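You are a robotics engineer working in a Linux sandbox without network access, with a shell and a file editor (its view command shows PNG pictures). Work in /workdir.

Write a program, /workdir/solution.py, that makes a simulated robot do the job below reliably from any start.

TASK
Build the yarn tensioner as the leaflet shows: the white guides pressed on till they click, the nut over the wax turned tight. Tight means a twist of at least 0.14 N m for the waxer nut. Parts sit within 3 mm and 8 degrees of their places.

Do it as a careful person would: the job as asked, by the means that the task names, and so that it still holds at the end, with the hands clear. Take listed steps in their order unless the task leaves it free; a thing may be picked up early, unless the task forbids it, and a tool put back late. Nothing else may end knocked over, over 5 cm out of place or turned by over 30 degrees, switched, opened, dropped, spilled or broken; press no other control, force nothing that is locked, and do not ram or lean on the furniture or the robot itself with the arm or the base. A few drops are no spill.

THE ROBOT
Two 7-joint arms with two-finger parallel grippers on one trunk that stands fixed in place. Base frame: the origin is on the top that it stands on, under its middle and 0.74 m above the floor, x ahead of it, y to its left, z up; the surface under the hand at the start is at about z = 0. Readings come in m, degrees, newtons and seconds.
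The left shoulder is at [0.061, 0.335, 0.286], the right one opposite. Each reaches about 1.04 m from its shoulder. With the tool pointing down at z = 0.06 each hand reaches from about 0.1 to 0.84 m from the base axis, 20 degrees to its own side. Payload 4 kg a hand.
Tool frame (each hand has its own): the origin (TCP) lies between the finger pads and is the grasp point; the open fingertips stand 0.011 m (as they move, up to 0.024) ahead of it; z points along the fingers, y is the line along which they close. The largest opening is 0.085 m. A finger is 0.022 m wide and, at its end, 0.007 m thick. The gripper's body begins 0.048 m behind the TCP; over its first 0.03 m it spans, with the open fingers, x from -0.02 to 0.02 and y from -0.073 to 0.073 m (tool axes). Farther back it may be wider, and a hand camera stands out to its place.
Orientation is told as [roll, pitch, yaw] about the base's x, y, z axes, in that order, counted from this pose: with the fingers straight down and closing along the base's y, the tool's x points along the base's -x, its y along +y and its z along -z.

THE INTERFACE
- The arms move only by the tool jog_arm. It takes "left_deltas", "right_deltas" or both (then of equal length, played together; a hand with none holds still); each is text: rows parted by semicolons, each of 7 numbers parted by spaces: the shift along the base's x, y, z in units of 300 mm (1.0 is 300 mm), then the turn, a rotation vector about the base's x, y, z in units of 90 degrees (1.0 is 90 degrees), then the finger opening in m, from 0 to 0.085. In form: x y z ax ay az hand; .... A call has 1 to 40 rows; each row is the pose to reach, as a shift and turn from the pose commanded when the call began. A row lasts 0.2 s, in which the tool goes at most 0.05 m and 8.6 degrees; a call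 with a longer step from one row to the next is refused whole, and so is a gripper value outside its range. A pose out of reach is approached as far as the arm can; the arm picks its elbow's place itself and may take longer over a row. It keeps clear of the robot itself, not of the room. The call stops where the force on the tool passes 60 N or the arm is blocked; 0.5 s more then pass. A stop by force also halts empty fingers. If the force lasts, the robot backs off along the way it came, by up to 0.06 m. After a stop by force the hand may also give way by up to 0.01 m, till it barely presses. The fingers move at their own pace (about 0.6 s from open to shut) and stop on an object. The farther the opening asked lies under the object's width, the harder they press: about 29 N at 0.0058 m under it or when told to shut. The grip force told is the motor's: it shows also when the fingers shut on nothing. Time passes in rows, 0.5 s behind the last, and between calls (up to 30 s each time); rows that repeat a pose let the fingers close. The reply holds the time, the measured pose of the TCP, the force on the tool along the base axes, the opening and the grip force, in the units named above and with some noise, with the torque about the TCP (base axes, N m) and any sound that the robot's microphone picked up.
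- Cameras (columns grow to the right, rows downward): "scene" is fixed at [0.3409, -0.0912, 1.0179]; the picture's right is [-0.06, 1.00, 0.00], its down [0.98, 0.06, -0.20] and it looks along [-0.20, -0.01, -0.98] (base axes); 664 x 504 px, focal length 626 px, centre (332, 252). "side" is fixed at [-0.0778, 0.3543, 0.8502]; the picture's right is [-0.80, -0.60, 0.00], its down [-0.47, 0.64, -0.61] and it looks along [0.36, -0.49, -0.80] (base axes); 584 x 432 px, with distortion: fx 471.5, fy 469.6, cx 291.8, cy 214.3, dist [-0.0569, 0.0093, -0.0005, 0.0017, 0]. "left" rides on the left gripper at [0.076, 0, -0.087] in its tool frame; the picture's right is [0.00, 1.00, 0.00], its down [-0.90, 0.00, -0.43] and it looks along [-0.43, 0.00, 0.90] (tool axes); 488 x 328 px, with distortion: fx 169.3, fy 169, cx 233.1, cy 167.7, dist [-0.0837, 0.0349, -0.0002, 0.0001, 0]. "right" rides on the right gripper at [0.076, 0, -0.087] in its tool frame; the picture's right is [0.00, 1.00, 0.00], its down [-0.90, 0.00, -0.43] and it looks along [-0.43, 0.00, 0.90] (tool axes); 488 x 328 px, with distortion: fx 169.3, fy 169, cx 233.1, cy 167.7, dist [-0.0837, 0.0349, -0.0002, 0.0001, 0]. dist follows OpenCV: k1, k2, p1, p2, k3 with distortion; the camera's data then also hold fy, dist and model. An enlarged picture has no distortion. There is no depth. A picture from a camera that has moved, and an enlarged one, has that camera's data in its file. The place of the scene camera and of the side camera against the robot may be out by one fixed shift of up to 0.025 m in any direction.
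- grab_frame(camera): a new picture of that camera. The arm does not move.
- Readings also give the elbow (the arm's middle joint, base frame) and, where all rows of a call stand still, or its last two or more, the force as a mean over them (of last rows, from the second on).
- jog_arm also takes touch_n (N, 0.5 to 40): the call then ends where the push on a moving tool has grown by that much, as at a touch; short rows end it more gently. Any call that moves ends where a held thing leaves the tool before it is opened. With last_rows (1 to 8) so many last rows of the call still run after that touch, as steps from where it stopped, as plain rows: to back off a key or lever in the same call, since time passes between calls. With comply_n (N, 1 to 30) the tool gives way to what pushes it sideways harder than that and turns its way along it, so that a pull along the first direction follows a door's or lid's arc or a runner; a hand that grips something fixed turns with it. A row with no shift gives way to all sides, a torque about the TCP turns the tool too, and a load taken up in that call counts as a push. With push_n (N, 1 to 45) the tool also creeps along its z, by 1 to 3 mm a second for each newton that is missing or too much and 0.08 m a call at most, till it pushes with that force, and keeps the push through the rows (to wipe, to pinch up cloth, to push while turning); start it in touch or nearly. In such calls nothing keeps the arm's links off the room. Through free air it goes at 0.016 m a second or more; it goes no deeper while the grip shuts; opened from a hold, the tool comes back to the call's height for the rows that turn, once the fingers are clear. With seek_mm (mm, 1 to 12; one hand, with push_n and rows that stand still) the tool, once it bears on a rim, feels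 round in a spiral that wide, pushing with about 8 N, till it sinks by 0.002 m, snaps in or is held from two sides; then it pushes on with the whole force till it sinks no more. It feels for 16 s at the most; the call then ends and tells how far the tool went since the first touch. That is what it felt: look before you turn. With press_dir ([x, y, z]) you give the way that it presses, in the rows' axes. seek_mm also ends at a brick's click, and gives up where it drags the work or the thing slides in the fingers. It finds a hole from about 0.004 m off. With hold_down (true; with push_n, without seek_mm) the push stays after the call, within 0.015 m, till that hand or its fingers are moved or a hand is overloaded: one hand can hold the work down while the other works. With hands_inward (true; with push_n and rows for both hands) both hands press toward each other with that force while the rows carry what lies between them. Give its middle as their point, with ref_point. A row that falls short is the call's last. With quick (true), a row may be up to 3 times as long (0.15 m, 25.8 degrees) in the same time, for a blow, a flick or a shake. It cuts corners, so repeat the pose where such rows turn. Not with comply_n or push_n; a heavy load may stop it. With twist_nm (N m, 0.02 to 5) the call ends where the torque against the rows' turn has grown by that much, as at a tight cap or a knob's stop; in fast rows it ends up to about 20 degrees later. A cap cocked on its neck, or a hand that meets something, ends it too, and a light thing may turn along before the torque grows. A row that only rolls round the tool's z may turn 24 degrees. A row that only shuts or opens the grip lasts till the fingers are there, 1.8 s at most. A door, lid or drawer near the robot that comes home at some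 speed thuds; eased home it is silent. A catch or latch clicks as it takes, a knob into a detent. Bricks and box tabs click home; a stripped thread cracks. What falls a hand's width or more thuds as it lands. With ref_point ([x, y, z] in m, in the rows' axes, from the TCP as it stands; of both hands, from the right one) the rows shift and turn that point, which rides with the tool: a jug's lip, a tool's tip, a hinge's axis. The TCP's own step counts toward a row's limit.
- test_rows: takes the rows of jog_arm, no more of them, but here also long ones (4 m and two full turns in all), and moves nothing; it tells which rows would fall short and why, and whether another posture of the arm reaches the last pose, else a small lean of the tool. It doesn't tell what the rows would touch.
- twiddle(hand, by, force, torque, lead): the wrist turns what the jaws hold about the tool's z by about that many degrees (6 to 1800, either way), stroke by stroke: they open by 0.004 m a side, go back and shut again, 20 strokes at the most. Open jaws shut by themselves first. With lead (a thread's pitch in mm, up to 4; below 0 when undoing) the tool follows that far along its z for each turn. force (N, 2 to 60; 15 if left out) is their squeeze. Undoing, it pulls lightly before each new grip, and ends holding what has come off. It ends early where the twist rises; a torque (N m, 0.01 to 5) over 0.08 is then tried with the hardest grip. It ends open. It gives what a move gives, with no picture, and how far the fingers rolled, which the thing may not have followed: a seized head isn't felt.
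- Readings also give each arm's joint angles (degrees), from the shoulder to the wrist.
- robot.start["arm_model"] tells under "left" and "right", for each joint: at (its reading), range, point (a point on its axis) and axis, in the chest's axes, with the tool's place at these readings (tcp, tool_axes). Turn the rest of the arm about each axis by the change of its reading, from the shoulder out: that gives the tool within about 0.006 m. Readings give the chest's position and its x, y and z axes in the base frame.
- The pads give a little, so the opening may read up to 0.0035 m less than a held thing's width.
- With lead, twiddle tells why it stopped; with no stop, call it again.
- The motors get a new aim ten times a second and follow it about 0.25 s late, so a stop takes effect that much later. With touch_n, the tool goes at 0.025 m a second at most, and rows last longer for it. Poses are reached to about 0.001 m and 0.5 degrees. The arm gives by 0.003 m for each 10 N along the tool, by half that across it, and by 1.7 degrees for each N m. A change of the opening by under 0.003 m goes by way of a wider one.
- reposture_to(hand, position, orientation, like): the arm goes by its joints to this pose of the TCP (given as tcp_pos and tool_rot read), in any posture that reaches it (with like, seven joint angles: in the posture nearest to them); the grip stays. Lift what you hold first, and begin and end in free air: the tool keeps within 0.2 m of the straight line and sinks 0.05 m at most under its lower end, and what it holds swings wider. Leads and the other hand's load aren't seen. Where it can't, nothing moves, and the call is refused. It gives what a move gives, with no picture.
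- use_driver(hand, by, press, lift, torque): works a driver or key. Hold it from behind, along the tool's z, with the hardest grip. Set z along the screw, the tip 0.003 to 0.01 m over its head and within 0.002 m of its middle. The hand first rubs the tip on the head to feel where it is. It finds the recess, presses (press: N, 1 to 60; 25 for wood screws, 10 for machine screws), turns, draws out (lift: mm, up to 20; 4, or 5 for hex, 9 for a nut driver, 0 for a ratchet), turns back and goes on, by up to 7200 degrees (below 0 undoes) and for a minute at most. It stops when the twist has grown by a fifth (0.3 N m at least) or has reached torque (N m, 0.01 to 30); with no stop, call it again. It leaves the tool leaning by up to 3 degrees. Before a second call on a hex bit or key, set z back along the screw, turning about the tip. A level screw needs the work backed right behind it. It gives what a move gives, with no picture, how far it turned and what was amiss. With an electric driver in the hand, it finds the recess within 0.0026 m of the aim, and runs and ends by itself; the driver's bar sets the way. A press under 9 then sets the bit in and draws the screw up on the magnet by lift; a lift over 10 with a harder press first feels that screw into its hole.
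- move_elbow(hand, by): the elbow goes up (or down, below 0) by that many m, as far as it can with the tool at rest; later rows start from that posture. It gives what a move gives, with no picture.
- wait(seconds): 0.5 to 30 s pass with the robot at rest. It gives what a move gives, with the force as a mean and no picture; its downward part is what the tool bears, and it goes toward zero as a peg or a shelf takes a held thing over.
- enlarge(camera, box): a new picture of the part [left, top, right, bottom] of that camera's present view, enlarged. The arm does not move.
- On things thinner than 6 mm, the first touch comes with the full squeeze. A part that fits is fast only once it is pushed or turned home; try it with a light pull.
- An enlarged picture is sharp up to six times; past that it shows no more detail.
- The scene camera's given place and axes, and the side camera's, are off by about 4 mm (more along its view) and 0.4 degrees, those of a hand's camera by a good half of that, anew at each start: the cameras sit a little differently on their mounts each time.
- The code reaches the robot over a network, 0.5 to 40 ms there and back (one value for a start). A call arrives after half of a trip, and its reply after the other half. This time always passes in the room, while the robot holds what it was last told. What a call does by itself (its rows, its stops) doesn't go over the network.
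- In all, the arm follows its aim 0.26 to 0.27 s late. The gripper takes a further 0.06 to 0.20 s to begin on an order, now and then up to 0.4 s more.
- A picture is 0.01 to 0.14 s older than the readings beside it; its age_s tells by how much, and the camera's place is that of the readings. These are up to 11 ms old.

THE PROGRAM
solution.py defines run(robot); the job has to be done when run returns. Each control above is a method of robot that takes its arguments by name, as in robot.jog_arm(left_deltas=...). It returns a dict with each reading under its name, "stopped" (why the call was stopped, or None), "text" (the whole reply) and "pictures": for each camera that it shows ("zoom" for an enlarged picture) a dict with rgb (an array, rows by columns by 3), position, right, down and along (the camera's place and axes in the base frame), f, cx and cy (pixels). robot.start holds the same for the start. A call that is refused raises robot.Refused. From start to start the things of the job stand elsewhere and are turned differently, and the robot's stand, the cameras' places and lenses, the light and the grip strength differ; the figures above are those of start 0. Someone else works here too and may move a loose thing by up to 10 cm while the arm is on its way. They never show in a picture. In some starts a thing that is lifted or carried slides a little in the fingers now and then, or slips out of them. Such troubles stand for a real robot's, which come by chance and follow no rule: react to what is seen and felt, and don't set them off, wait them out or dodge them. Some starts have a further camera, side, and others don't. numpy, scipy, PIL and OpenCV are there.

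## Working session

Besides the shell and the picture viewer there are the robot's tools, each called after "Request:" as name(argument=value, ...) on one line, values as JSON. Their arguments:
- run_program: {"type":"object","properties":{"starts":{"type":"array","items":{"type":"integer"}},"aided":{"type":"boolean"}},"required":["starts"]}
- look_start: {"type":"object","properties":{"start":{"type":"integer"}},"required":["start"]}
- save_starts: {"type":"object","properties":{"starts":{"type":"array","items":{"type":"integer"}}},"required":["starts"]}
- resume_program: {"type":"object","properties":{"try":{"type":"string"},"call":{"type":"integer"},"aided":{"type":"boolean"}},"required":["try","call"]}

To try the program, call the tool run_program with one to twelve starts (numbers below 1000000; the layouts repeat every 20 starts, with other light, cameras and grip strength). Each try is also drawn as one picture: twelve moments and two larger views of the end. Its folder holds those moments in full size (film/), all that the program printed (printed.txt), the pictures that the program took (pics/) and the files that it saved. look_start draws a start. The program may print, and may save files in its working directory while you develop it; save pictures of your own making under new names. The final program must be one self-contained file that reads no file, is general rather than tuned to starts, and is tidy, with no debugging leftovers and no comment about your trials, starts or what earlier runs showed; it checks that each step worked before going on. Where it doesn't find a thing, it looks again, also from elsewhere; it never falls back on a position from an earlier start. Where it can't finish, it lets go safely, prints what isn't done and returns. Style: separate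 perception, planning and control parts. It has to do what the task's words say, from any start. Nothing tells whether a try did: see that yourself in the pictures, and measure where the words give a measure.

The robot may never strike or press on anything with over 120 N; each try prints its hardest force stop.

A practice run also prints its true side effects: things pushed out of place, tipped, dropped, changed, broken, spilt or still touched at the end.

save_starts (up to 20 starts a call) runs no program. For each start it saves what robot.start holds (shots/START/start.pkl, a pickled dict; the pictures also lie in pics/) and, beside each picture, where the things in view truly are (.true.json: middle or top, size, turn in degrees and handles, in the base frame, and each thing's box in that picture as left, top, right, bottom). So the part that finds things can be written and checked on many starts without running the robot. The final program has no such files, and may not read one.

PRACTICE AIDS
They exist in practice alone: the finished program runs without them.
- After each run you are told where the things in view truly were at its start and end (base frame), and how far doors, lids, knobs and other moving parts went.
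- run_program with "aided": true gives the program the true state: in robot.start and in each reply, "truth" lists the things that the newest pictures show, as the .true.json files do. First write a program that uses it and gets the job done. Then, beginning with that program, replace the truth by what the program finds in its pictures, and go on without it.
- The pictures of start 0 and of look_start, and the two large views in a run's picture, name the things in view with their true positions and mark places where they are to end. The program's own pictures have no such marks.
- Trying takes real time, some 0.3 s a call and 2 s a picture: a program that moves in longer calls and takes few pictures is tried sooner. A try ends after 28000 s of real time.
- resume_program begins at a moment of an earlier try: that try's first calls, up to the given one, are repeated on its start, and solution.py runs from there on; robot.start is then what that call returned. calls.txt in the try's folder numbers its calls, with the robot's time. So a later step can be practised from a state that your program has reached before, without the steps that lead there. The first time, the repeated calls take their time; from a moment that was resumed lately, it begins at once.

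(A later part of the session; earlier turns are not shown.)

Request:
run_program(starts=[20,22,29,37,38,30,33,35,27,26,31,36])

```text
start 20: the program ran to its end; ended at 1517 s after 822 calls; force stops 0; side effects: none; picture: runs/011_start20/film.png
truly, at the start (base frame, m): tensioner bed middle [0.181, -0.085, 0.032], turned -58.0 degrees; steel tension disc middle [0.154, 0.264, 0.014], turned -67.0 degrees; brass tension cup middle [0.236, 0.215, 0.014], turned -90.0 degrees; red tension weight middle [0.361, 0.022, 0.008], turned 3.0 degrees; steel tension disc middle [0.356, -0.035, 0.005], turned -17.0 degrees; brass tension cup middle [0.312, 0.137, 0.013], turned 154.0 degrees; blue tension weight middle [0.323, 0.074, 0.012], turned 22.0 degrees; wax roll middle [0.216, -0.454, 0.016], turned -65.0 degrees; wax cover middle [0.373, -0.332, 0.014], turned 30.0 degrees; porcelain yarn guide middle [0.262, -0.242, 0.009], turned -179.0 degrees; porcelain yarn guide middle [0.325, -0.139, 0.018], turned 103.0 degrees; waxer nut middle [0.292, -0.332, 0.017], turned 41.0 degrees; tensioner leaflet middle [0.531, -0.051, 0.133], turned -88.0 degrees; waxer parts board middle [0.261, -0.36, 0.005], turned -94.0 degrees; disc board middle [0.26, 0.237, 0.005], turned -96.0 degrees
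truly, at the end (base frame, m): tensioner bed middle [0.181, -0.085, 0.032], turned -58.0 degrees; steel tension disc middle [0.183, -0.088, 0.025], turned -35.0 degrees; brass tension cup middle [0.183, -0.087, 0.035], turned -88.0 degrees; red tension weight middle [0.149, -0.032, 0.04], turned 3.0 degrees; steel tension disc middle [0.149, -0.032, 0.025], turned -75.0 degrees; brass tension cup middle [0.149, -0.032, 0.035], turned 96.0 degrees; blue tension weight middle [0.182, -0.087, 0.044], turned -31.0 degrees; wax roll middle [0.217, -0.141, 0.036], turned 122.0 degrees; wax cover middle [0.216, -0.141, 0.05], turned 33.0 degrees; porcelain yarn guide middle [0.245, -0.189, 0.038], turned 73.0 degrees; porcelain yarn guide middle [0.117, 0.018, 0.038], turned 119.0 degrees; waxer nut middle [0.216, -0.142, 0.063], turned -82.0 degrees
built 11 real 4900 cpu 311

start 22: the program ran to its end; ended at 1835 s after 903 calls; force stops 0; side effects: none; picture: runs/011_start22/film.png
truly, at the start (base frame, m): tensioner bed middle [0.231, -0.098, 0.032], turned 127.0 degrees; steel tension disc middle [0.252, 0.37, 0.005], turned 112.0 degrees; brass tension cup middle [0.304, 0.191, 0.014], turned -149.0 degrees; red tension weight middle [0.43, 0.052, 0.008], turned 18.0 degrees; steel tension disc middle [0.396, -0.028, 0.005], turned 50.0 degrees; brass tension cup middle [0.378, 0.191, 0.014], turned -12.0 degrees; blue tension weight middle [0.444, 0.219, 0.01], turned -112.0 degrees; wax roll middle [0.235, -0.306, 0.018], turned 166.0 degrees; wax cover middle [0.23, -0.493, 0.005], turned 136.0 degrees; porcelain yarn guide middle [0.411, -0.195, 0.018], turned -130.0 degrees; porcelain yarn guide middle [0.264, -0.451, 0.009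], turned 7.0 degrees; waxer nut middle [0.383, -0.346, 0.017], turned 98.0 degrees; tensioner leaflet middle [0.596, -0.067, 0.133], turned -90.0 degrees; waxer parts board middle [0.334, -0.343, 0.005], turned -91.0 degrees; disc board middle [0.292, 0.238, 0.005], turned -104.0 degrees
truly, at the end (base frame, m): tensioner bed middle [0.231, -0.098, 0.032], turned 127.0 degrees; steel tension disc middle [0.229, -0.095, 0.025], turned 1.0 degrees; brass tension cup middle [0.268, -0.147, 0.035], turned -172.0 degrees; red tension weight middle [0.268, -0.147, 0.04], turned -104.0 degrees; steel tension disc middle [0.268, -0.147, 0.025], turned -63.0 degrees; brass tension cup middle [0.229, -0.095, 0.035], turned 113.0 degrees; blue tension weight middle [0.229, -0.095, 0.044], turned 172.0 degrees; wax roll middle [0.19, -0.045, 0.036], turned 37.0 degrees; wax cover middle [0.191, -0.045, 0.05], turned -98.0 degrees; porcelain yarn guide middle [0.304, -0.194, 0.038], turned 100.0 degrees; porcelain yarn guide middle [0.157, -0.001, 0.038], turned -69.0 degrees; waxer nut middle [0.19, -0.045, 0.063], turned 11.0 degrees
Trouble with the porcelain guide on the pin by the outer post: the left arm did not get where it was sent.
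Trouble with the porcelain guide on the pin by the waxer: it cannot be set down as it is held.
Trouble with the steel disc on the middle post: the steel disc has left the right fingers.
Trouble with the red weight on the outer post: the red weight has left the right fingers.
Trouble with the blue weight on the middle post: it cannot go to its seat as it is held.
Trouble with the blue weight on the middle post: it cannot go to its seat as it is held.
Trouble with the blue weight on the middle post: it cannot go to its seat as it is held.
Trouble with the waxer nut on the waxer's stud: the waxer nut has left the right fingers.
built 11 real 4823 cpu 382

start 29: the program ran to its end; ended at 3137 s after 2198 calls; force stops 0; side effects: none; picture: runs/011_start29/film.png
truly, at the start (base frame, m): tensioner bed middle [0.295, -0.01, 0.032], turned -90.0 degrees; steel tension disc middle [0.166, -0.042, 0.005], turned -75.0 degrees; brass tension cup middle [0.264, 0.171, 0.005], turned 109.0 degrees; red tension weight middle [0.42, 0.091, 0.008], turned -73.0 degrees; steel tension disc middle [0.196, 0.322, 0.014], turned -82.0 degrees; brass tension cup middle [0.172, 0.107, 0.005], turned 164.0 degrees; blue tension weight middle [0.485, 0.311, 0.012], turned 75.0 degrees; wax roll middle [0.208, -0.382, 0.018], turned -147.0 degrees; wax cover middle [0.238, -0.197, 0.005], turned -131.0 degrees; porcelain yarn guide middle [0.428, -0.133, 0.018], turned -15.0 degrees; porcelain yarn guide middle [0.466, -0.332, 0.009], turned -75.0 degrees; waxer nut middle [0.296, -0.368, 0.017], turned 3.0 degrees; disc board middle [0.301, 0.309, 0.005], turned -100.0 degrees; tensioner leaflet middle [0.575, 0.002, 0.133], turned -87.0 degrees; waxer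 parts board middle [0.31, -0.308, 0.005], turned -79.0 degrees
truly, at the end (base frame, m): tensioner bed middle [0.295, -0.01, 0.032], turned -90.0 degrees; steel tension disc middle [0.295, 0.051, 0.025], turned -60.0 degrees; brass tension cup middle [0.295, 0.052, 0.035], turned 17.0 degrees; red tension weight middle [0.295, 0.051, 0.04], turned -59.0 degrees; steel tension disc middle [0.295, -0.013, 0.025], turned -171.0 degrees; brass tension cup middle [0.294, -0.013, 0.035], turned 119.0 degrees; blue tension weight middle [0.294, -0.013, 0.044], turned -16.0 degrees; wax roll middle [0.294, -0.077, 0.036], turned -90.0 degrees; wax cover middle [0.294, -0.077, 0.05], turned 152.0 degrees; porcelain yarn guide middle [0.294, -0.132, 0.038], turned 44.0 degrees; porcelain yarn guide middle [0.295, 0.111, 0.038], turned 178.0 degrees; waxer nut middle [0.295, -0.077, 0.063], turned -123.0 degrees
Trouble with the porcelain guide on the pin by the outer post: the right arm did not get where it was sent.
Trouble with the waxer nut on the waxer's stud: it does not get tight.
built 11 real 11352 cpu 481

start 37: the program ran to its end; ended at 1667 s after 968 calls; force stops 0; side effects: none; picture: runs/011_start37/film.png
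truly, at the start (base frame, m): tensioner bed middle [0.198, -0.053, 0.032], turned -180.0 degrees; steel tension disc middle [0.488, 0.373, 0.01], turned -46.0 degrees; brass tension cup middle [0.147, 0.43, 0.005], turned 138.0 degrees; red tension weight middle [0.353, 0.353, 0.017], turned 148.0 degrees; steel tension disc middle [0.274, 0.5, 0.005], turned -66.0 degrees; brass tension cup middle [0.235, 0.344, 0.014], turned 5.0 degrees; blue tension weight middle [0.315, 0.148, 0.012], turned 103.0 degrees; wax roll middle [0.191, 0.048, 0.009], turned -14.0 degrees; wax cover middle [0.378, -0.306, 0.014], turned 1.0 degrees; porcelain yarn guide middle [0.382, -0.123, 0.009], turned -6.0 degrees; porcelain yarn guide middle [0.44, -0.069, 0.018], turned 77.0 degrees; waxer nut middle [0.129, -0.162, 0.008], turned -160.0 degrees; tensioner leaflet middle [0.584, 0.055, 0.133], turned -90.0 degrees; disc board middle [0.337, 0.307, 0.005], turned -96.0 degrees; waxer parts board middle [0.34, -0.229, 0.005], turned -94.0 degrees
truly, at the end (base frame, m): tensioner bed middle [0.198, -0.053, 0.032], turned -180.0 degrees; steel tension disc middle [0.261, -0.052, 0.025], turned -89.0 degrees; brass tension cup middle [0.195, -0.053, 0.035], turned -27.0 degrees; red tension weight middle [0.26, -0.053, 0.04], turned -25.0 degrees; steel tension disc middle [0.195, -0.053, 0.025], turned 115.0 degrees; brass tension cup middle [0.261, -0.053, 0.035], turned -163.0 degrees; blue tension weight middle [0.195, -0.052, 0.044], turned 15.0 degrees; wax roll middle [0.131, -0.052, 0.036], turned 91.0 degrees; wax cover middle [0.131, -0.053, 0.05], turned 180.0 degrees; porcelain yarn guide middle [0.076, -0.053, 0.038], turned -40.0 degrees; porcelain yarn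 guide middle [0.319, -0.053, 0.038], turned -104.0 degrees; waxer nut middle [0.131, -0.053, 0.063], turned 91.0 degrees
Trouble with the porcelain guide on the pin by the outer post: it sits askew in the fingers.
Trouble with the brass cup on the outer post: the brass cup has left the right fingers.
Trouble with the brass cup on the middle post: the brass cup has left the right fingers.
Trouble with the wax roll on the square post: the left arm did not get where it was sent.
built 11 real 5348 cpu 278

start 38: the program ran to its end; ended at 1568 s after 839 calls; force stops 0; side effects: none; picture: runs/011_start38/film.png
truly, at the start (base frame, m): tensioner bed middle [0.379, -0.03, 0.032], turned 32.0 degrees; steel tension disc middle [0.171, 0.204, 0.005], turned -71.0 degrees; brass tension cup middle [0.541, 0.365, 0.005], turned 95.0 degrees; red tension weight middle [0.435, 0.16, 0.008], turned -93.0 degrees; steel tension disc middle [0.211, 0.137, 0.005], turned -110.0 degrees; brass tension cup middle [0.301, 0.297, 0.014], turned 36.0 degrees; blue tension weight middle [0.348, 0.188, 0.012], turned 11.0 degrees; wax roll middle [0.133, 0.014, 0.009], turned 110.0 degrees; wax cover middle [0.149, -0.115, 0.005], turned 58.0 degrees; porcelain yarn guide middle [0.294, -0.368, 0.009], turned 2.0 degrees; porcelain yarn guide middle [0.542, -0.241, 0.018], turned -64.0 degrees; waxer nut middle [0.589, -0.253, 0.008], turned -31.0 degrees; waxer parts board middle [0.365, -0.25, 0.005], turned -90.0 degrees; tensioner leaflet middle [0.635, 0.04, 0.133], turned -90.0 degrees; disc board middle [0.339, 0.356, 0.005], turned -82.0 degrees
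truly, at the end (base frame, m): tensioner bed middle [0.379, -0.03, 0.032], turned 32.0 degrees; steel tension disc middle [0.382, -0.029, 0.025], turned -41.0 degrees; brass tension cup middle [0.382, -0.029, 0.035], turned -10.0 degrees; red tension weight middle [0.327, -0.063, 0.04], turned -59.0 degrees; steel tension disc middle [0.326, -0.063, 0.025], turned -78.0 degrees; brass tension cup middle [0.327, -0.063, 0.035], turned 67.0 degrees; blue tension weight middle [0.382, -0.029, 0.044], turned 41.0 degrees; wax roll middle [0.436, 0.005, 0.036], turned 122.0 degrees; wax cover middle [0.436, 0.005, 0.05], turned 91.0 degrees; porcelain yarn guide middle [0.276, -0.093, 0.038], turned -19.0 degrees; porcelain yarn guide middle [0.483, 0.034, 0.038], turned -3.0 degrees; waxer nut middle [0.436, 0.005, 0.063], turned -65.0 degrees
Trouble with the porcelain guide on the pin by the waxer: the left arm has no free route.
built 11 real 5037 cpu 414

start 30: the program ran to its end; ended at 534 s after 292 calls; force stops 12, the hardest at 88 N; side effects: none; picture: runs/011_start30/film.png
truly, at the start (base frame, m): tensioner bed middle [0.239, 0.012, 0.032], turned -92.0 degrees; steel tension disc middle [0.411, 0.366, 0.011], turned -66.0 degrees; brass tension cup middle [0.072, 0.243, 0.005], turned 15.0 degrees; red tension weight middle [0.108, 0.046, 0.008], turned -1.0 degrees; steel tension disc middle [0.228, 0.444, 0.005], turned 86.0 degrees; brass tension cup middle [0.395, 0.258, 0.014], turned -110.0 degrees; blue tension weight middle [0.324, 0.158, 0.012], turned 76.0 degrees; wax roll middle [0.042, -0.249, 0.009], turned -98.0 degrees; wax cover middle [0.317, -0.008, 0.005], turned -4.0 degrees; porcelain yarn guide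 middle [0.26, -0.143, 0.017], turned 1.0 degrees; porcelain yarn guide middle [0.26, -0.214, 0.027], turned -54.0 degrees; waxer nut middle [0.329, 0.058, 0.008], turned -66.0 degrees; tensioner leaflet middle [0.54, 0.058, 0.133], turned -88.0 degrees; waxer parts board middle [0.273, -0.25, 0.005], turned -88.0 degrees; disc board middle [0.278, 0.316, 0.005], turned -88.0 degrees
truly, at the end (base frame, m): tensioner bed middle [0.2, 0.007, 0.032], turned -73.0 degrees; steel tension disc middle [0.183, 0.067, 0.025], turned 178.0 degrees; brass tension cup middle [0.066, 0.229, 0.005], turned 45.0 degrees; red tension weight middle [0.108, 0.046, 0.008], turned -1.0 degrees; steel tension disc middle [0.202, 0.005, 0.025], turned 56.0 degrees; brass tension cup middle [0.183, 0.067, 0.035], turned 174.0 degrees; blue tension weight middle [0.211, 0.195, 0.012], turned 82.0 degrees; wax roll middle [0.042, -0.249, 0.009], turned -98.0 degrees; wax cover middle [0.316, -0.025, 0.005], turned 36.0 degrees; porcelain yarn guide middle [0.166, 0.123, 0.038], turned 16.0 degrees; porcelain yarn guide middle [0.235, -0.11, 0.038], turned -128.0 degrees; waxer nut middle [0.292, -0.007, 0.008], turned 17.0 degrees
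Trouble with the steel disc on the outer post: it is no longer where it was seen.
Trouble with the steel disc on the outer post: the left arm has no free route.
Trouble with the brass cup on the middle post: the right arm did not get where it was sent.
Trouble with the brass cup on the middle post: the right arm did not get where it was sent.
Trouble with the brass cup on the middle post: the right arm did not get where it was sent.
Trouble with the brass cup on the middle post: the right arm did not get where it was sent.
Trouble with the brass cup on the middle post: the right arm did not get where it was sent.
Trouble with the brass cup on the middle post: the right arm did not get where it was sent.
Trouble with the brass cup on the middle post: the right arm did not get where it was sent.
Trouble with the brass cup on the middle post: the right arm did not get where it was sent.
Trouble with the brass cup on the middle post: the right arm did not get where it was sent.
Trouble with the brass cup on the middle post: the right arm did not get where it was sent.
Trouble with the brass cup on the middle post: the right arm did not get where it was sent.
Trouble with the brass cup on the middle post: the right arm did not get where it was sent.
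Giving up: the brass cup on the middle post did not go on in 12 tries.
Not done: the brass cup on the middle post.
Not done: the red weight on the outer post.
Not done: the blue weight on the middle post.
Not done: the wax roll on the square post.
Not done: the wax cover on the square post.
Not done: the waxer nut on the waxer's stud.
built 5 real 1295 cpu 134

start 33: the program ran to its end; ended at 59 s after 35 calls; force stops 0; side effects: none; picture: runs/011_start33/film.png
truly, at the start (base frame, m): tensioner bed middle [0.314, -0.266, 0.032], turned -175.0 degrees; steel tension disc middle [0.336, -0.02, 0.011], turned 13.0 degrees; brass tension cup middle [0.47, -0.055, 0.005], turned 171.0 degrees; red tension weight middle [0.492, 0.235, 0.008], turned 79.0 degrees; steel tension disc middle [0.196, -0.148, 0.005], turned 63.0 degrees; brass tension cup middle [0.122, 0.061, 0.005], turned 35.0 degrees; blue tension weight middle [0.338, -0.171, 0.012], turned -143.0 degrees; wax roll middle [0.432, -0.378, 0.009], turned 35.0 degrees; wax cover middle [0.256, -0.391, 0.005], turned 70.0 degrees; porcelain yarn guide middle [0.409, -0.176, 0.018], turned 98.0 degrees; porcelain yarn guide middle [0.5, -0.362, 0.018], turned -80.0 degrees; waxer nut middle [0.491, -0.44, 0.011], turned 24.0 degrees; waxer parts board middle [0.355, -0.525, 0.005], turned -95.0 degrees; tensioner leaflet middle [0.64, -0.197, 0.133], turned -91.0 degrees; disc board middle [0.365, 0.08, 0.005], turned -90.0 degrees
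truly, at the end (base frame, m): tensioner bed middle [0.314, -0.266, 0.032], turned -175.0 degrees; steel tension disc middle [0.336, -0.02, 0.011], turned 13.0 degrees; brass tension cup middle [0.47, -0.055, 0.005], turned 171.0 degrees; red tension weight middle [0.492, 0.235, 0.008], turned 79.0 degrees; steel tension disc middle [0.196, -0.148, 0.005], turned 63.0 degrees; brass tension cup middle [0.122, 0.061, 0.005], turned 35.0 degrees; blue tension weight middle [0.338, -0.171, 0.012], turned -143.0 degrees; wax roll middle [0.432, -0.378, 0.009], turned 35.0 degrees; wax cover middle [0.256, -0.391, 0.005], turned 70.0 degrees; porcelain yarn guide middle [0.409, -0.176, 0.018], turned 98.0 degrees; porcelain yarn guide middle [0.5, -0.362, 0.018], turned -80.0 degrees; waxer nut middle [0.491, -0.44, 0.011], turned 24.0 degrees; tensioner leaflet middle [0.64, -0.197, 0.133], turned -91.0 degrees; disc board middle [0.365, 0.08, 0.005], turned -90.0 degrees
Giving up: the right arm has no free route.
Not done: the porcelain guide on the pin by the outer post.
Not done: the porcelain guide on the pin by the waxer.
Not done: the steel disc on the outer post.
Not done: the steel disc on the middle post.
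Not done: the brass cup on the outer post.
Not done: the brass cup on the middle post.
Not done: the red weight on the outer post.
Not done: the blue weight on the middle post.
Not done: the wax roll on the square post.
Not done: the wax cover on the square post.
Not done: the waxer nut on the waxer's stud.
built 0 real 131 cpu 18

start 35: the program ran to its end; ended at 282 s after 121 calls; force stops 0; side effects: none; picture: runs/011_start35/film.png
truly, at the start (base frame, m): tensioner bed middle [0.209, 0.069, 0.032], turned 174.0 degrees; steel tension disc middle [0.175, 0.301, 0.005], turned 141.0 degrees; brass tension cup middle [0.306, 0.271, 0.005], turned 83.0 degrees; red tension weight middle [0.467, 0.082, 0.008], turned -6.0 degrees; steel tension disc middle [0.466, 0.443, 0.013], turned 173.0 degrees; brass tension cup middle [0.34, 0.167, 0.005], turned 127.0 degrees; blue tension weight middle [0.274, 0.158, 0.012], turned 30.0 degrees; wax roll middle [0.433, -0.144, 0.018], turned -120.0 degrees; wax cover middle [0.419, -0.252, 0.005], turned -58.0 degrees; porcelain yarn guide middle [0.307, -0.254, 0.018], turned 92.0 degrees; porcelain yarn guide middle [0.566, -0.088, 0.018], turned 164.0 degrees; waxer nut middle [0.459, -0.001, 0.011], turned -64.0 degrees; waxer parts board middle [0.365, -0.1, 0.005], turned -90.0 degrees; tensioner leaflet middle [0.628, 0.168, 0.133], turned -91.0 degrees; disc board middle [0.344, 0.48, 0.005], turned -104.0 degrees
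truly, at the end (base frame, m): tensioner bed middle [0.209, 0.069, 0.032], turned 174.0 degrees; steel tension disc middle [0.175, 0.301, 0.005], turned 141.0 degrees; brass tension cup middle [0.306, 0.271, 0.005], turned 83.0 degrees; red tension weight middle [0.467, 0.082, 0.008], turned -6.0 degrees; steel tension disc middle [0.466, 0.443, 0.013], turned 173.0 degrees; brass tension cup middle [0.34, 0.167, 0.005], turned 127.0 degrees; blue tension weight middle [0.274, 0.158, 0.012], turned 30.0 degrees; wax roll middle [0.433, -0.144, 0.018], turned -120.0 degrees; wax cover middle [0.419, -0.252, 0.005], turned -58.0 degrees; porcelain yarn guide middle [0.307, -0.254, 0.018], turned 92.0 degrees; porcelain yarn guide middle [0.329, 0.057, 0.038], turned -21.0 degrees; waxer nut middle [0.459, -0.001, 0.011], turned -64.0 degrees; waxer parts board middle [0.365, -0.1, 0.005], turned -90.0 degrees
Trouble with the porcelain guide on the pin by the waxer: the left arm has no free route.
Trouble with the porcelain guide on the pin by the waxer: the left arm has no free route.
Trouble with the porcelain guide on the pin by the waxer: the left arm has no free route.
Trouble with the porcelain guide on the pin by the waxer: the left arm has no free route.
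Trouble with the porcelain guide on the pin by the waxer: the left arm has no free route.
Trouble with the porcelain guide on the pin by the waxer: the left arm has no free route.
Trouble with the porcelain guide on the pin by the waxer: the left arm has no free route.
Trouble with the porcelain guide on the pin by the waxer: the left arm has no free route.
Trouble with the porcelain guide on the pin by the waxer: the left arm has no free route.
Trouble with the porcelain guide on the pin by the waxer: the left arm has no free route.
Trouble with the porcelain guide on the pin by the waxer: the left arm has no free route.
Trouble with the porcelain guide on the pin by the waxer: the left arm has no free route.
Giving up: the porcelain guide on the pin by the waxer did not go on in 12 tries.
Not done: the porcelain guide on the pin by the waxer.
Not done: the steel disc on the outer post.
Not done: the steel disc on the middle post.
Not done: the brass cup on the outer post.
Not done: the brass cup on the middle post.
Not done: the red weight on the outer post.
Not done: the blue weight on the middle post.
Not done: the wax roll on the square post.
Not done: the wax cover on the square post.
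Not done: the waxer nut on the waxer's stud.
built 1 real 836 cpu 149

start 27: the program ran to its end; ended at 1072 s after 572 calls; force stops 0; side effects: none; picture: runs/011_start27/film.png
truly, at the start (base frame, m): tensioner bed middle [0.234, -0.203, 0.032], turned 173.0 degrees; steel tension disc middle [0.203, 0.176, 0.014], turned -112.0 degrees; brass tension cup middle [0.148, -0.079, 0.005], turned -50.0 degrees; red tension weight middle [0.337, 0.3, 0.008], turned -166.0 degrees; steel tension disc middle [0.338, -0.068, 0.005], turned 49.0 degrees; brass tension cup middle [0.421, -0.169, 0.005], turned 54.0 degrees; blue tension weight middle [0.235, 0.238, 0.012], turned 9.0 degrees; wax roll middle [0.204, -0.38, 0.018], turned -74.0 degrees; wax cover middle [0.157, -0.463, 0.005], turned 91.0 degrees; porcelain yarn guide middle [0.377, -0.289, 0.018], turned 69.0 degrees; porcelain yarn guide middle [0.426, -0.293, 0.018], turned -2.0 degrees; waxer nut middle [0.346, -0.594, 0.008], turned 116.0 degrees; tensioner leaflet middle [0.578, -0.172, 0.133], turned -92.0 degrees; disc board middle [0.324, 0.125, 0.005], turned -86.0 degrees; waxer parts board middle [0.319, -0.445, 0.005], turned -89.0 degrees
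truly, at the end (base frame, m): tensioner bed middle [0.234, -0.203, 0.032], turned 173.0 degrees; steel tension disc middle [0.23, -0.203, 0.025], turned 104.0 degrees; brass tension cup middle [0.23, -0.203, 0.035], turned -148.0 degrees; red tension weight middle [0.296, -0.211, 0.04], turned 104.0 degrees; steel tension disc middle [0.295, -0.211, 0.025], turned 43.0 degrees; brass tension cup middle [0.295, -0.211, 0.035], turned -132.0 degrees; blue tension weight middle [0.231, -0.202, 0.044], turned 91.0 degrees; wax roll middle [0.167, -0.195, 0.036], turned 83.0 degrees; wax cover middle [0.168, -0.194, 0.05], turned 84.0 degrees; porcelain yarn guide middle [0.354, -0.219, 0.038], turned -13.0 degrees; porcelain yarn guide middle [0.113, -0.187, 0.038], turned -100.0 degrees; waxer nut middle [0.167, -0.194, 0.063], turned -44.0 degrees
built 11 real 3109 cpu 166

start 26: the program ran to its end; ended at 1098 s after 411 calls; force stops 0; side effects: none; picture: runs/011_start26/film.png
truly, at the start (base frame, m): tensioner bed middle [0.176, -0.188, 0.032], turned 165.0 degrees; steel tension disc middle [0.251, -0.016, 0.005], turned 144.0 degrees; brass tension cup middle [0.468, 0.027, 0.005], turned 45.0 degrees; red tension weight middle [0.478, -0.133, 0.008], turned 2.0 degrees; steel tension disc middle [0.269, 0.254, 0.014], turned -153.0 degrees; brass tension cup middle [0.47, 0.268, 0.014], turned -25.0 degrees; blue tension weight middle [0.38, 0.314, 0.012], turned -85.0 degrees; wax roll middle [0.335, -0.373, 0.018], turned -130.0 degrees; wax cover middle [0.357, -0.467, 0.014], turned -90.0 degrees; porcelain yarn guide middle [0.317, -0.524, 0.018], turned -164.0 degrees; porcelain yarn guide middle [0.358, -0.567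, 0.018], turned 89.0 degrees; waxer nut middle [0.429, -0.091, 0.008], turned -37.0 degrees; disc board middle [0.365, 0.18, 0.005], turned -90.0 degrees; waxer parts board middle [0.368, -0.394, 0.005], turned -93.0 degrees; tensioner leaflet middle [0.634, -0.093, 0.133], turned -94.0 degrees
truly, at the end (base frame, m): tensioner bed middle [0.176, -0.187, 0.032], turned 165.0 degrees; steel tension disc middle [0.236, -0.203, 0.025], turned -30.0 degrees; brass tension cup middle [0.236, -0.203, 0.035], turned -45.0 degrees; red tension weight middle [0.332, -0.195, 0.01], turned 38.0 degrees; steel tension disc middle [0.173, -0.187, 0.025], turned 117.0 degrees; brass tension cup middle [0.173, -0.187, 0.035], turned -177.0 degrees; blue tension weight middle [0.38, 0.314, 0.012], turned -85.0 degrees; wax roll middle [0.335, -0.373, 0.018], turned -130.0 degrees; wax cover middle [0.357, -0.467, 0.014], turned -90.0 degrees; porcelain yarn guide middle [0.293, -0.218, 0.038], turned -179.0 degrees; porcelain yarn guide middle [0.058, -0.156, 0.038], turned 74.0 degrees; waxer nut middle [0.429, -0.091, 0.008], turned -37.0 degrees
Trouble with the steel disc on the middle post: the left fingers did not get the steel disc.
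Trouble with the red weight on the outer post: the red weight has left the left fingers.
Trouble with the red weight on the outer post: no hand can take it where it lies.
Trouble with the red weight on the outer post: no hand can take it where it lies.
Trouble with the red weight on the outer post: no hand can take it where it lies.
Trouble with the red weight on the outer post: no hand can take it where it lies.
Trouble with the red weight on the outer post: no hand can take it where it lies.
Trouble with the red weight on the outer post: no hand can take it where it lies.
Trouble with the red weight on the outer post: no hand can take it where it lies.
Trouble with the red weight on the outer post: no hand can take it where it lies.
Trouble with the red weight on the outer post: no hand can take it where it lies.
Trouble with the red weight on the outer post: no hand can take it where it lies.
Trouble with the red weight on the outer post: no hand can take it where it lies.
Giving up: the red weight on the outer post did not go on in 12 tries.
Not done: the red weight on the outer post.
Not done: the blue weight on the middle post.
Not done: the wax roll on the square post.
Not done: the wax cover on the square post.
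Not done: the waxer nut on the waxer's stud.
built 6 real 5178 cpu 2972

start 31: the program ran to its end; ended at 1656 s after 950 calls; force stops 0; side effects: none; picture: runs/011_start31/film.png
truly, at the start (base frame, m): tensioner bed middle [0.327, -0.027, 0.032], turned 89.0 degrees; steel tension disc middle [0.107, -0.024, 0.005], turned 58.0 degrees; brass tension cup middle [0.37, 0.185, 0.014], turned -48.0 degrees; red tension weight middle [0.494, 0.193, 0.008], turned 131.0 degrees; steel tension disc middle [0.36, 0.418, 0.005], turned 143.0 degrees; brass tension cup middle [0.417, 0.092, 0.005], turned -162.0 degrees; blue tension weight middle [0.45, -0.027, 0.012], turned -159.0 degrees; wax roll middle [0.217, -0.017, 0.009], turned 51.0 degrees; wax cover middle [0.19, -0.371, 0.012], turned 171.0 degrees; porcelain yarn guide middle [0.31, -0.232, 0.018], turned 66.0 degrees; porcelain yarn guide middle [0.143, -0.338, 0.018], turned 39.0 degrees; waxer nut middle [0.153, -0.19, 0.008], turned 111.0 degrees; tensioner leaflet middle [0.596, -0.063, 0.133], turned -89.0 degrees; disc board middle [0.308, 0.228, 0.005], turned -91.0 degrees; waxer parts board middle [0.32, -0.377, 0.005], turned -97.0 degrees
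truly, at the end (base frame, m): tensioner bed middle [0.328, -0.027, 0.032], turned 89.0 degrees; steel tension disc middle [0.327, -0.089, 0.025], turned 146.0 degrees; brass tension cup middle [0.328, -0.024, 0.035], turned 42.0 degrees; red tension weight middle [0.327, -0.089, 0.04], turned -143.0 degrees; steel tension disc middle [0.328, -0.024, 0.025], turned -81.0 degrees; brass tension cup middle [0.328, -0.088, 0.035], turned 16.0 degrees; blue tension weight middle [0.328, -0.024, 0.044], turned -161.0 degrees; wax roll middle [0.329, 0.041, 0.036], turned 179.0 degrees; wax cover middle [0.328, 0.04, 0.05], turned 131.0 degrees; porcelain yarn guide middle [0.326, -0.148, 0.038], turned 20.0 degrees; porcelain yarn guide middle [0.329, 0.095, 0.038], turned -127.0 degrees; waxer nut middle [0.328, 0.04, 0.063], turned -31.0 degrees
Trouble with the porcelain guide on the pin by the waxer: the left arm did not get where it was sent.
Trouble with the porcelain guide on the pin by the waxer: the left fingers did not get the porcelain guide.
Trouble with the porcelain guide on the pin by the waxer: the left arm did not get where it was sent.
Trouble with the porcelain guide on the pin by the waxer: the left arm did not get where it was sent.
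built 11 real 5417 cpu 313

start 36: the program ran to its end; ended at 790 s after 305 calls; force stops 0; side effects: none; picture: runs/011_start36/film.png
truly, at the start (base frame, m): tensioner bed middle [0.306, -0.005, 0.032], turned -86.0 degrees; steel tension disc middle [0.4, 0.342, 0.011], turned 83.0 degrees; brass tension cup middle [0.453, 0.256, 0.005], turned 44.0 degrees; red tension weight middle [0.104, 0.053, 0.008], turned -76.0 degrees; steel tension disc middle [0.205, 0.081, 0.005], turned -148.0 degrees; brass tension cup middle [0.223, 0.188, 0.013], turned -48.0 degrees; blue tension weight middle [0.032, 0.192, 0.012], turned -110.0 degrees; wax roll middle [0.203, -0.089, 0.009], turned 16.0 degrees; wax cover middle [0.175, -0.231, 0.014], turned -22.0 degrees; porcelain yarn guide middle [0.01, -0.216, 0.018], turned -101.0 degrees; porcelain yarn guide middle [0.288, -0.304, 0.027], turned 98.0 degrees; waxer nut middle [0.077, -0.246, 0.008], turned -46.0 degrees; tensioner leaflet middle [0.535, -0.01, 0.133], turned -90.0 degrees; waxer parts board middle [0.273, -0.29, 0.005], turned -95.0 degrees; disc board middle [0.265, 0.28, 0.005], turned -90.0 degrees
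truly, at the end (base frame, m): tensioner bed middle [0.306, -0.005, 0.032], turned -86.0 degrees; steel tension disc middle [0.4, 0.342, 0.011], turned 83.0 degrees; brass tension cup middle [0.453, 0.256, 0.005], turned 44.0 degrees; red tension weight middle [0.104, 0.053, 0.008], turned -76.0 degrees; steel tension disc middle [0.205, 0.081, 0.005], turned -148.0 degrees; brass tension cup middle [0.223, 0.188, 0.013], turned -48.0 degrees; blue tension weight middle [0.032, 0.192, 0.012], turned -110.0 degrees; wax roll middle [0.203, -0.089, 0.009], turned 16.0 degrees; wax cover middle [0.175, -0.231, 0.014], turned -22.0 degrees; porcelain yarn guide middle [0.01, -0.216, 0.018], turned -101.0 degrees; porcelain yarn guide middle [0.298, 0.115, 0.038], turned 4.0 degrees; waxer nut middle [0.077, -0.246, 0.008], turned -46.0 degrees
Trouble with the porcelain guide on the pin by the outer post: it does not snap on.
Trouble with the porcelain guide on the pin by the waxer: the left arm has no free route.
Trouble with the porcelain guide on the pin by the waxer: the left arm has no free route.
Trouble with the porcelain guide on the pin by the waxer: the right arm has no free route.
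Trouble with the porcelain guide on the pin by the waxer: the right arm has no free route.
Trouble with the porcelain guide on the pin by the waxer: the right arm has no free route.
Trouble with the porcelain guide on the pin by the waxer: the right arm has no free route.
Trouble with the porcelain guide on the pin by the waxer: the right arm has no free route.
Trouble with the porcelain guide on the pin by the waxer: the left arm has no free route.
Trouble with the porcelain guide on the pin by the waxer: the left arm has no free route.
Trouble with the porcelain guide on the pin by the waxer: the left arm has no free route.
Trouble with the porcelain guide on the pin by the waxer: the right arm has no free route.
Trouble with the porcelain guide on the pin by the waxer: the right arm has no free route.
Giving up: the porcelain guide on the pin by the waxer did not go on in 12 tries.
Not done: the porcelain guide on the pin by the waxer.
Not done: the steel disc on the outer post.
Not done: the steel disc on the middle post.
Not done: the brass cup on the outer post.
Not done: the brass cup on the middle post.
Not done: the red weight on the outer post.
Not done: the blue weight on the middle post.
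Not done: the wax roll on the square post.
Not done: the wax cover on the square post.
Not done: the waxer nut on the waxer's stud.
built 1 real 1817 cpu 284
```

```bash
cd /workdir; ls; ls runs | tail -30; wc -l dev/*.py; cat dev/make.sh
```

```text
dev
pics
runs
shots
solution.py
start0
tmp
006_start1
006_start11
006_start12
006_start13
006_start14
006_start3
006_start4
006_start5
006_start6
006_start7
006_start8
006_start9
007_start4
008_start4
009_start1
009_start4
009_start5
010_start1
011_start20
011_start22
011_start26
011_start27
011_start29
011_start30
011_start31
011_start33
011_start35
011_start36
011_start37
011_start38
   102 dev/a_geometry.py
   253 dev/b_parts.py
   130 dev/b_shapes.py
    32 dev/base.py
    86 dev/c_kin.py
   376 dev/d_find.py
   165 dev/d_view.py
   368 dev/e_plan.py
     8 dev/ed.py
    15 dev/ex2.py
    39 dev/ex3.py
    38 dev/ex4.py
    44 dev/ex5.py
    23 dev/ex6.py
   188 dev/f_control.py
  2204 dev/final.py
   536 dev/g_job.py
    42 dev/lab.py
    19 dev/ortho.py
    23 dev/replay.py
    24 dev/shapefit.py
    22 dev/view.py
    53 dev/xbase.py
    87 dev/z_dev.py
  4877 total
#!/bin/bash
cd /workdir/dev; cat a_geometry.py b_shapes.py b_parts.py d_view.py d_find.py c_kin.py e_plan.py f_control.py g_job.py > final.py
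if [ "$1" = final ]; then cp final.py ../solution.py; else cat final.py z_dev.py > ../solution.py; fi
python -c "import ast;ast.parse(open('/workdir/solution.py').read())"
```

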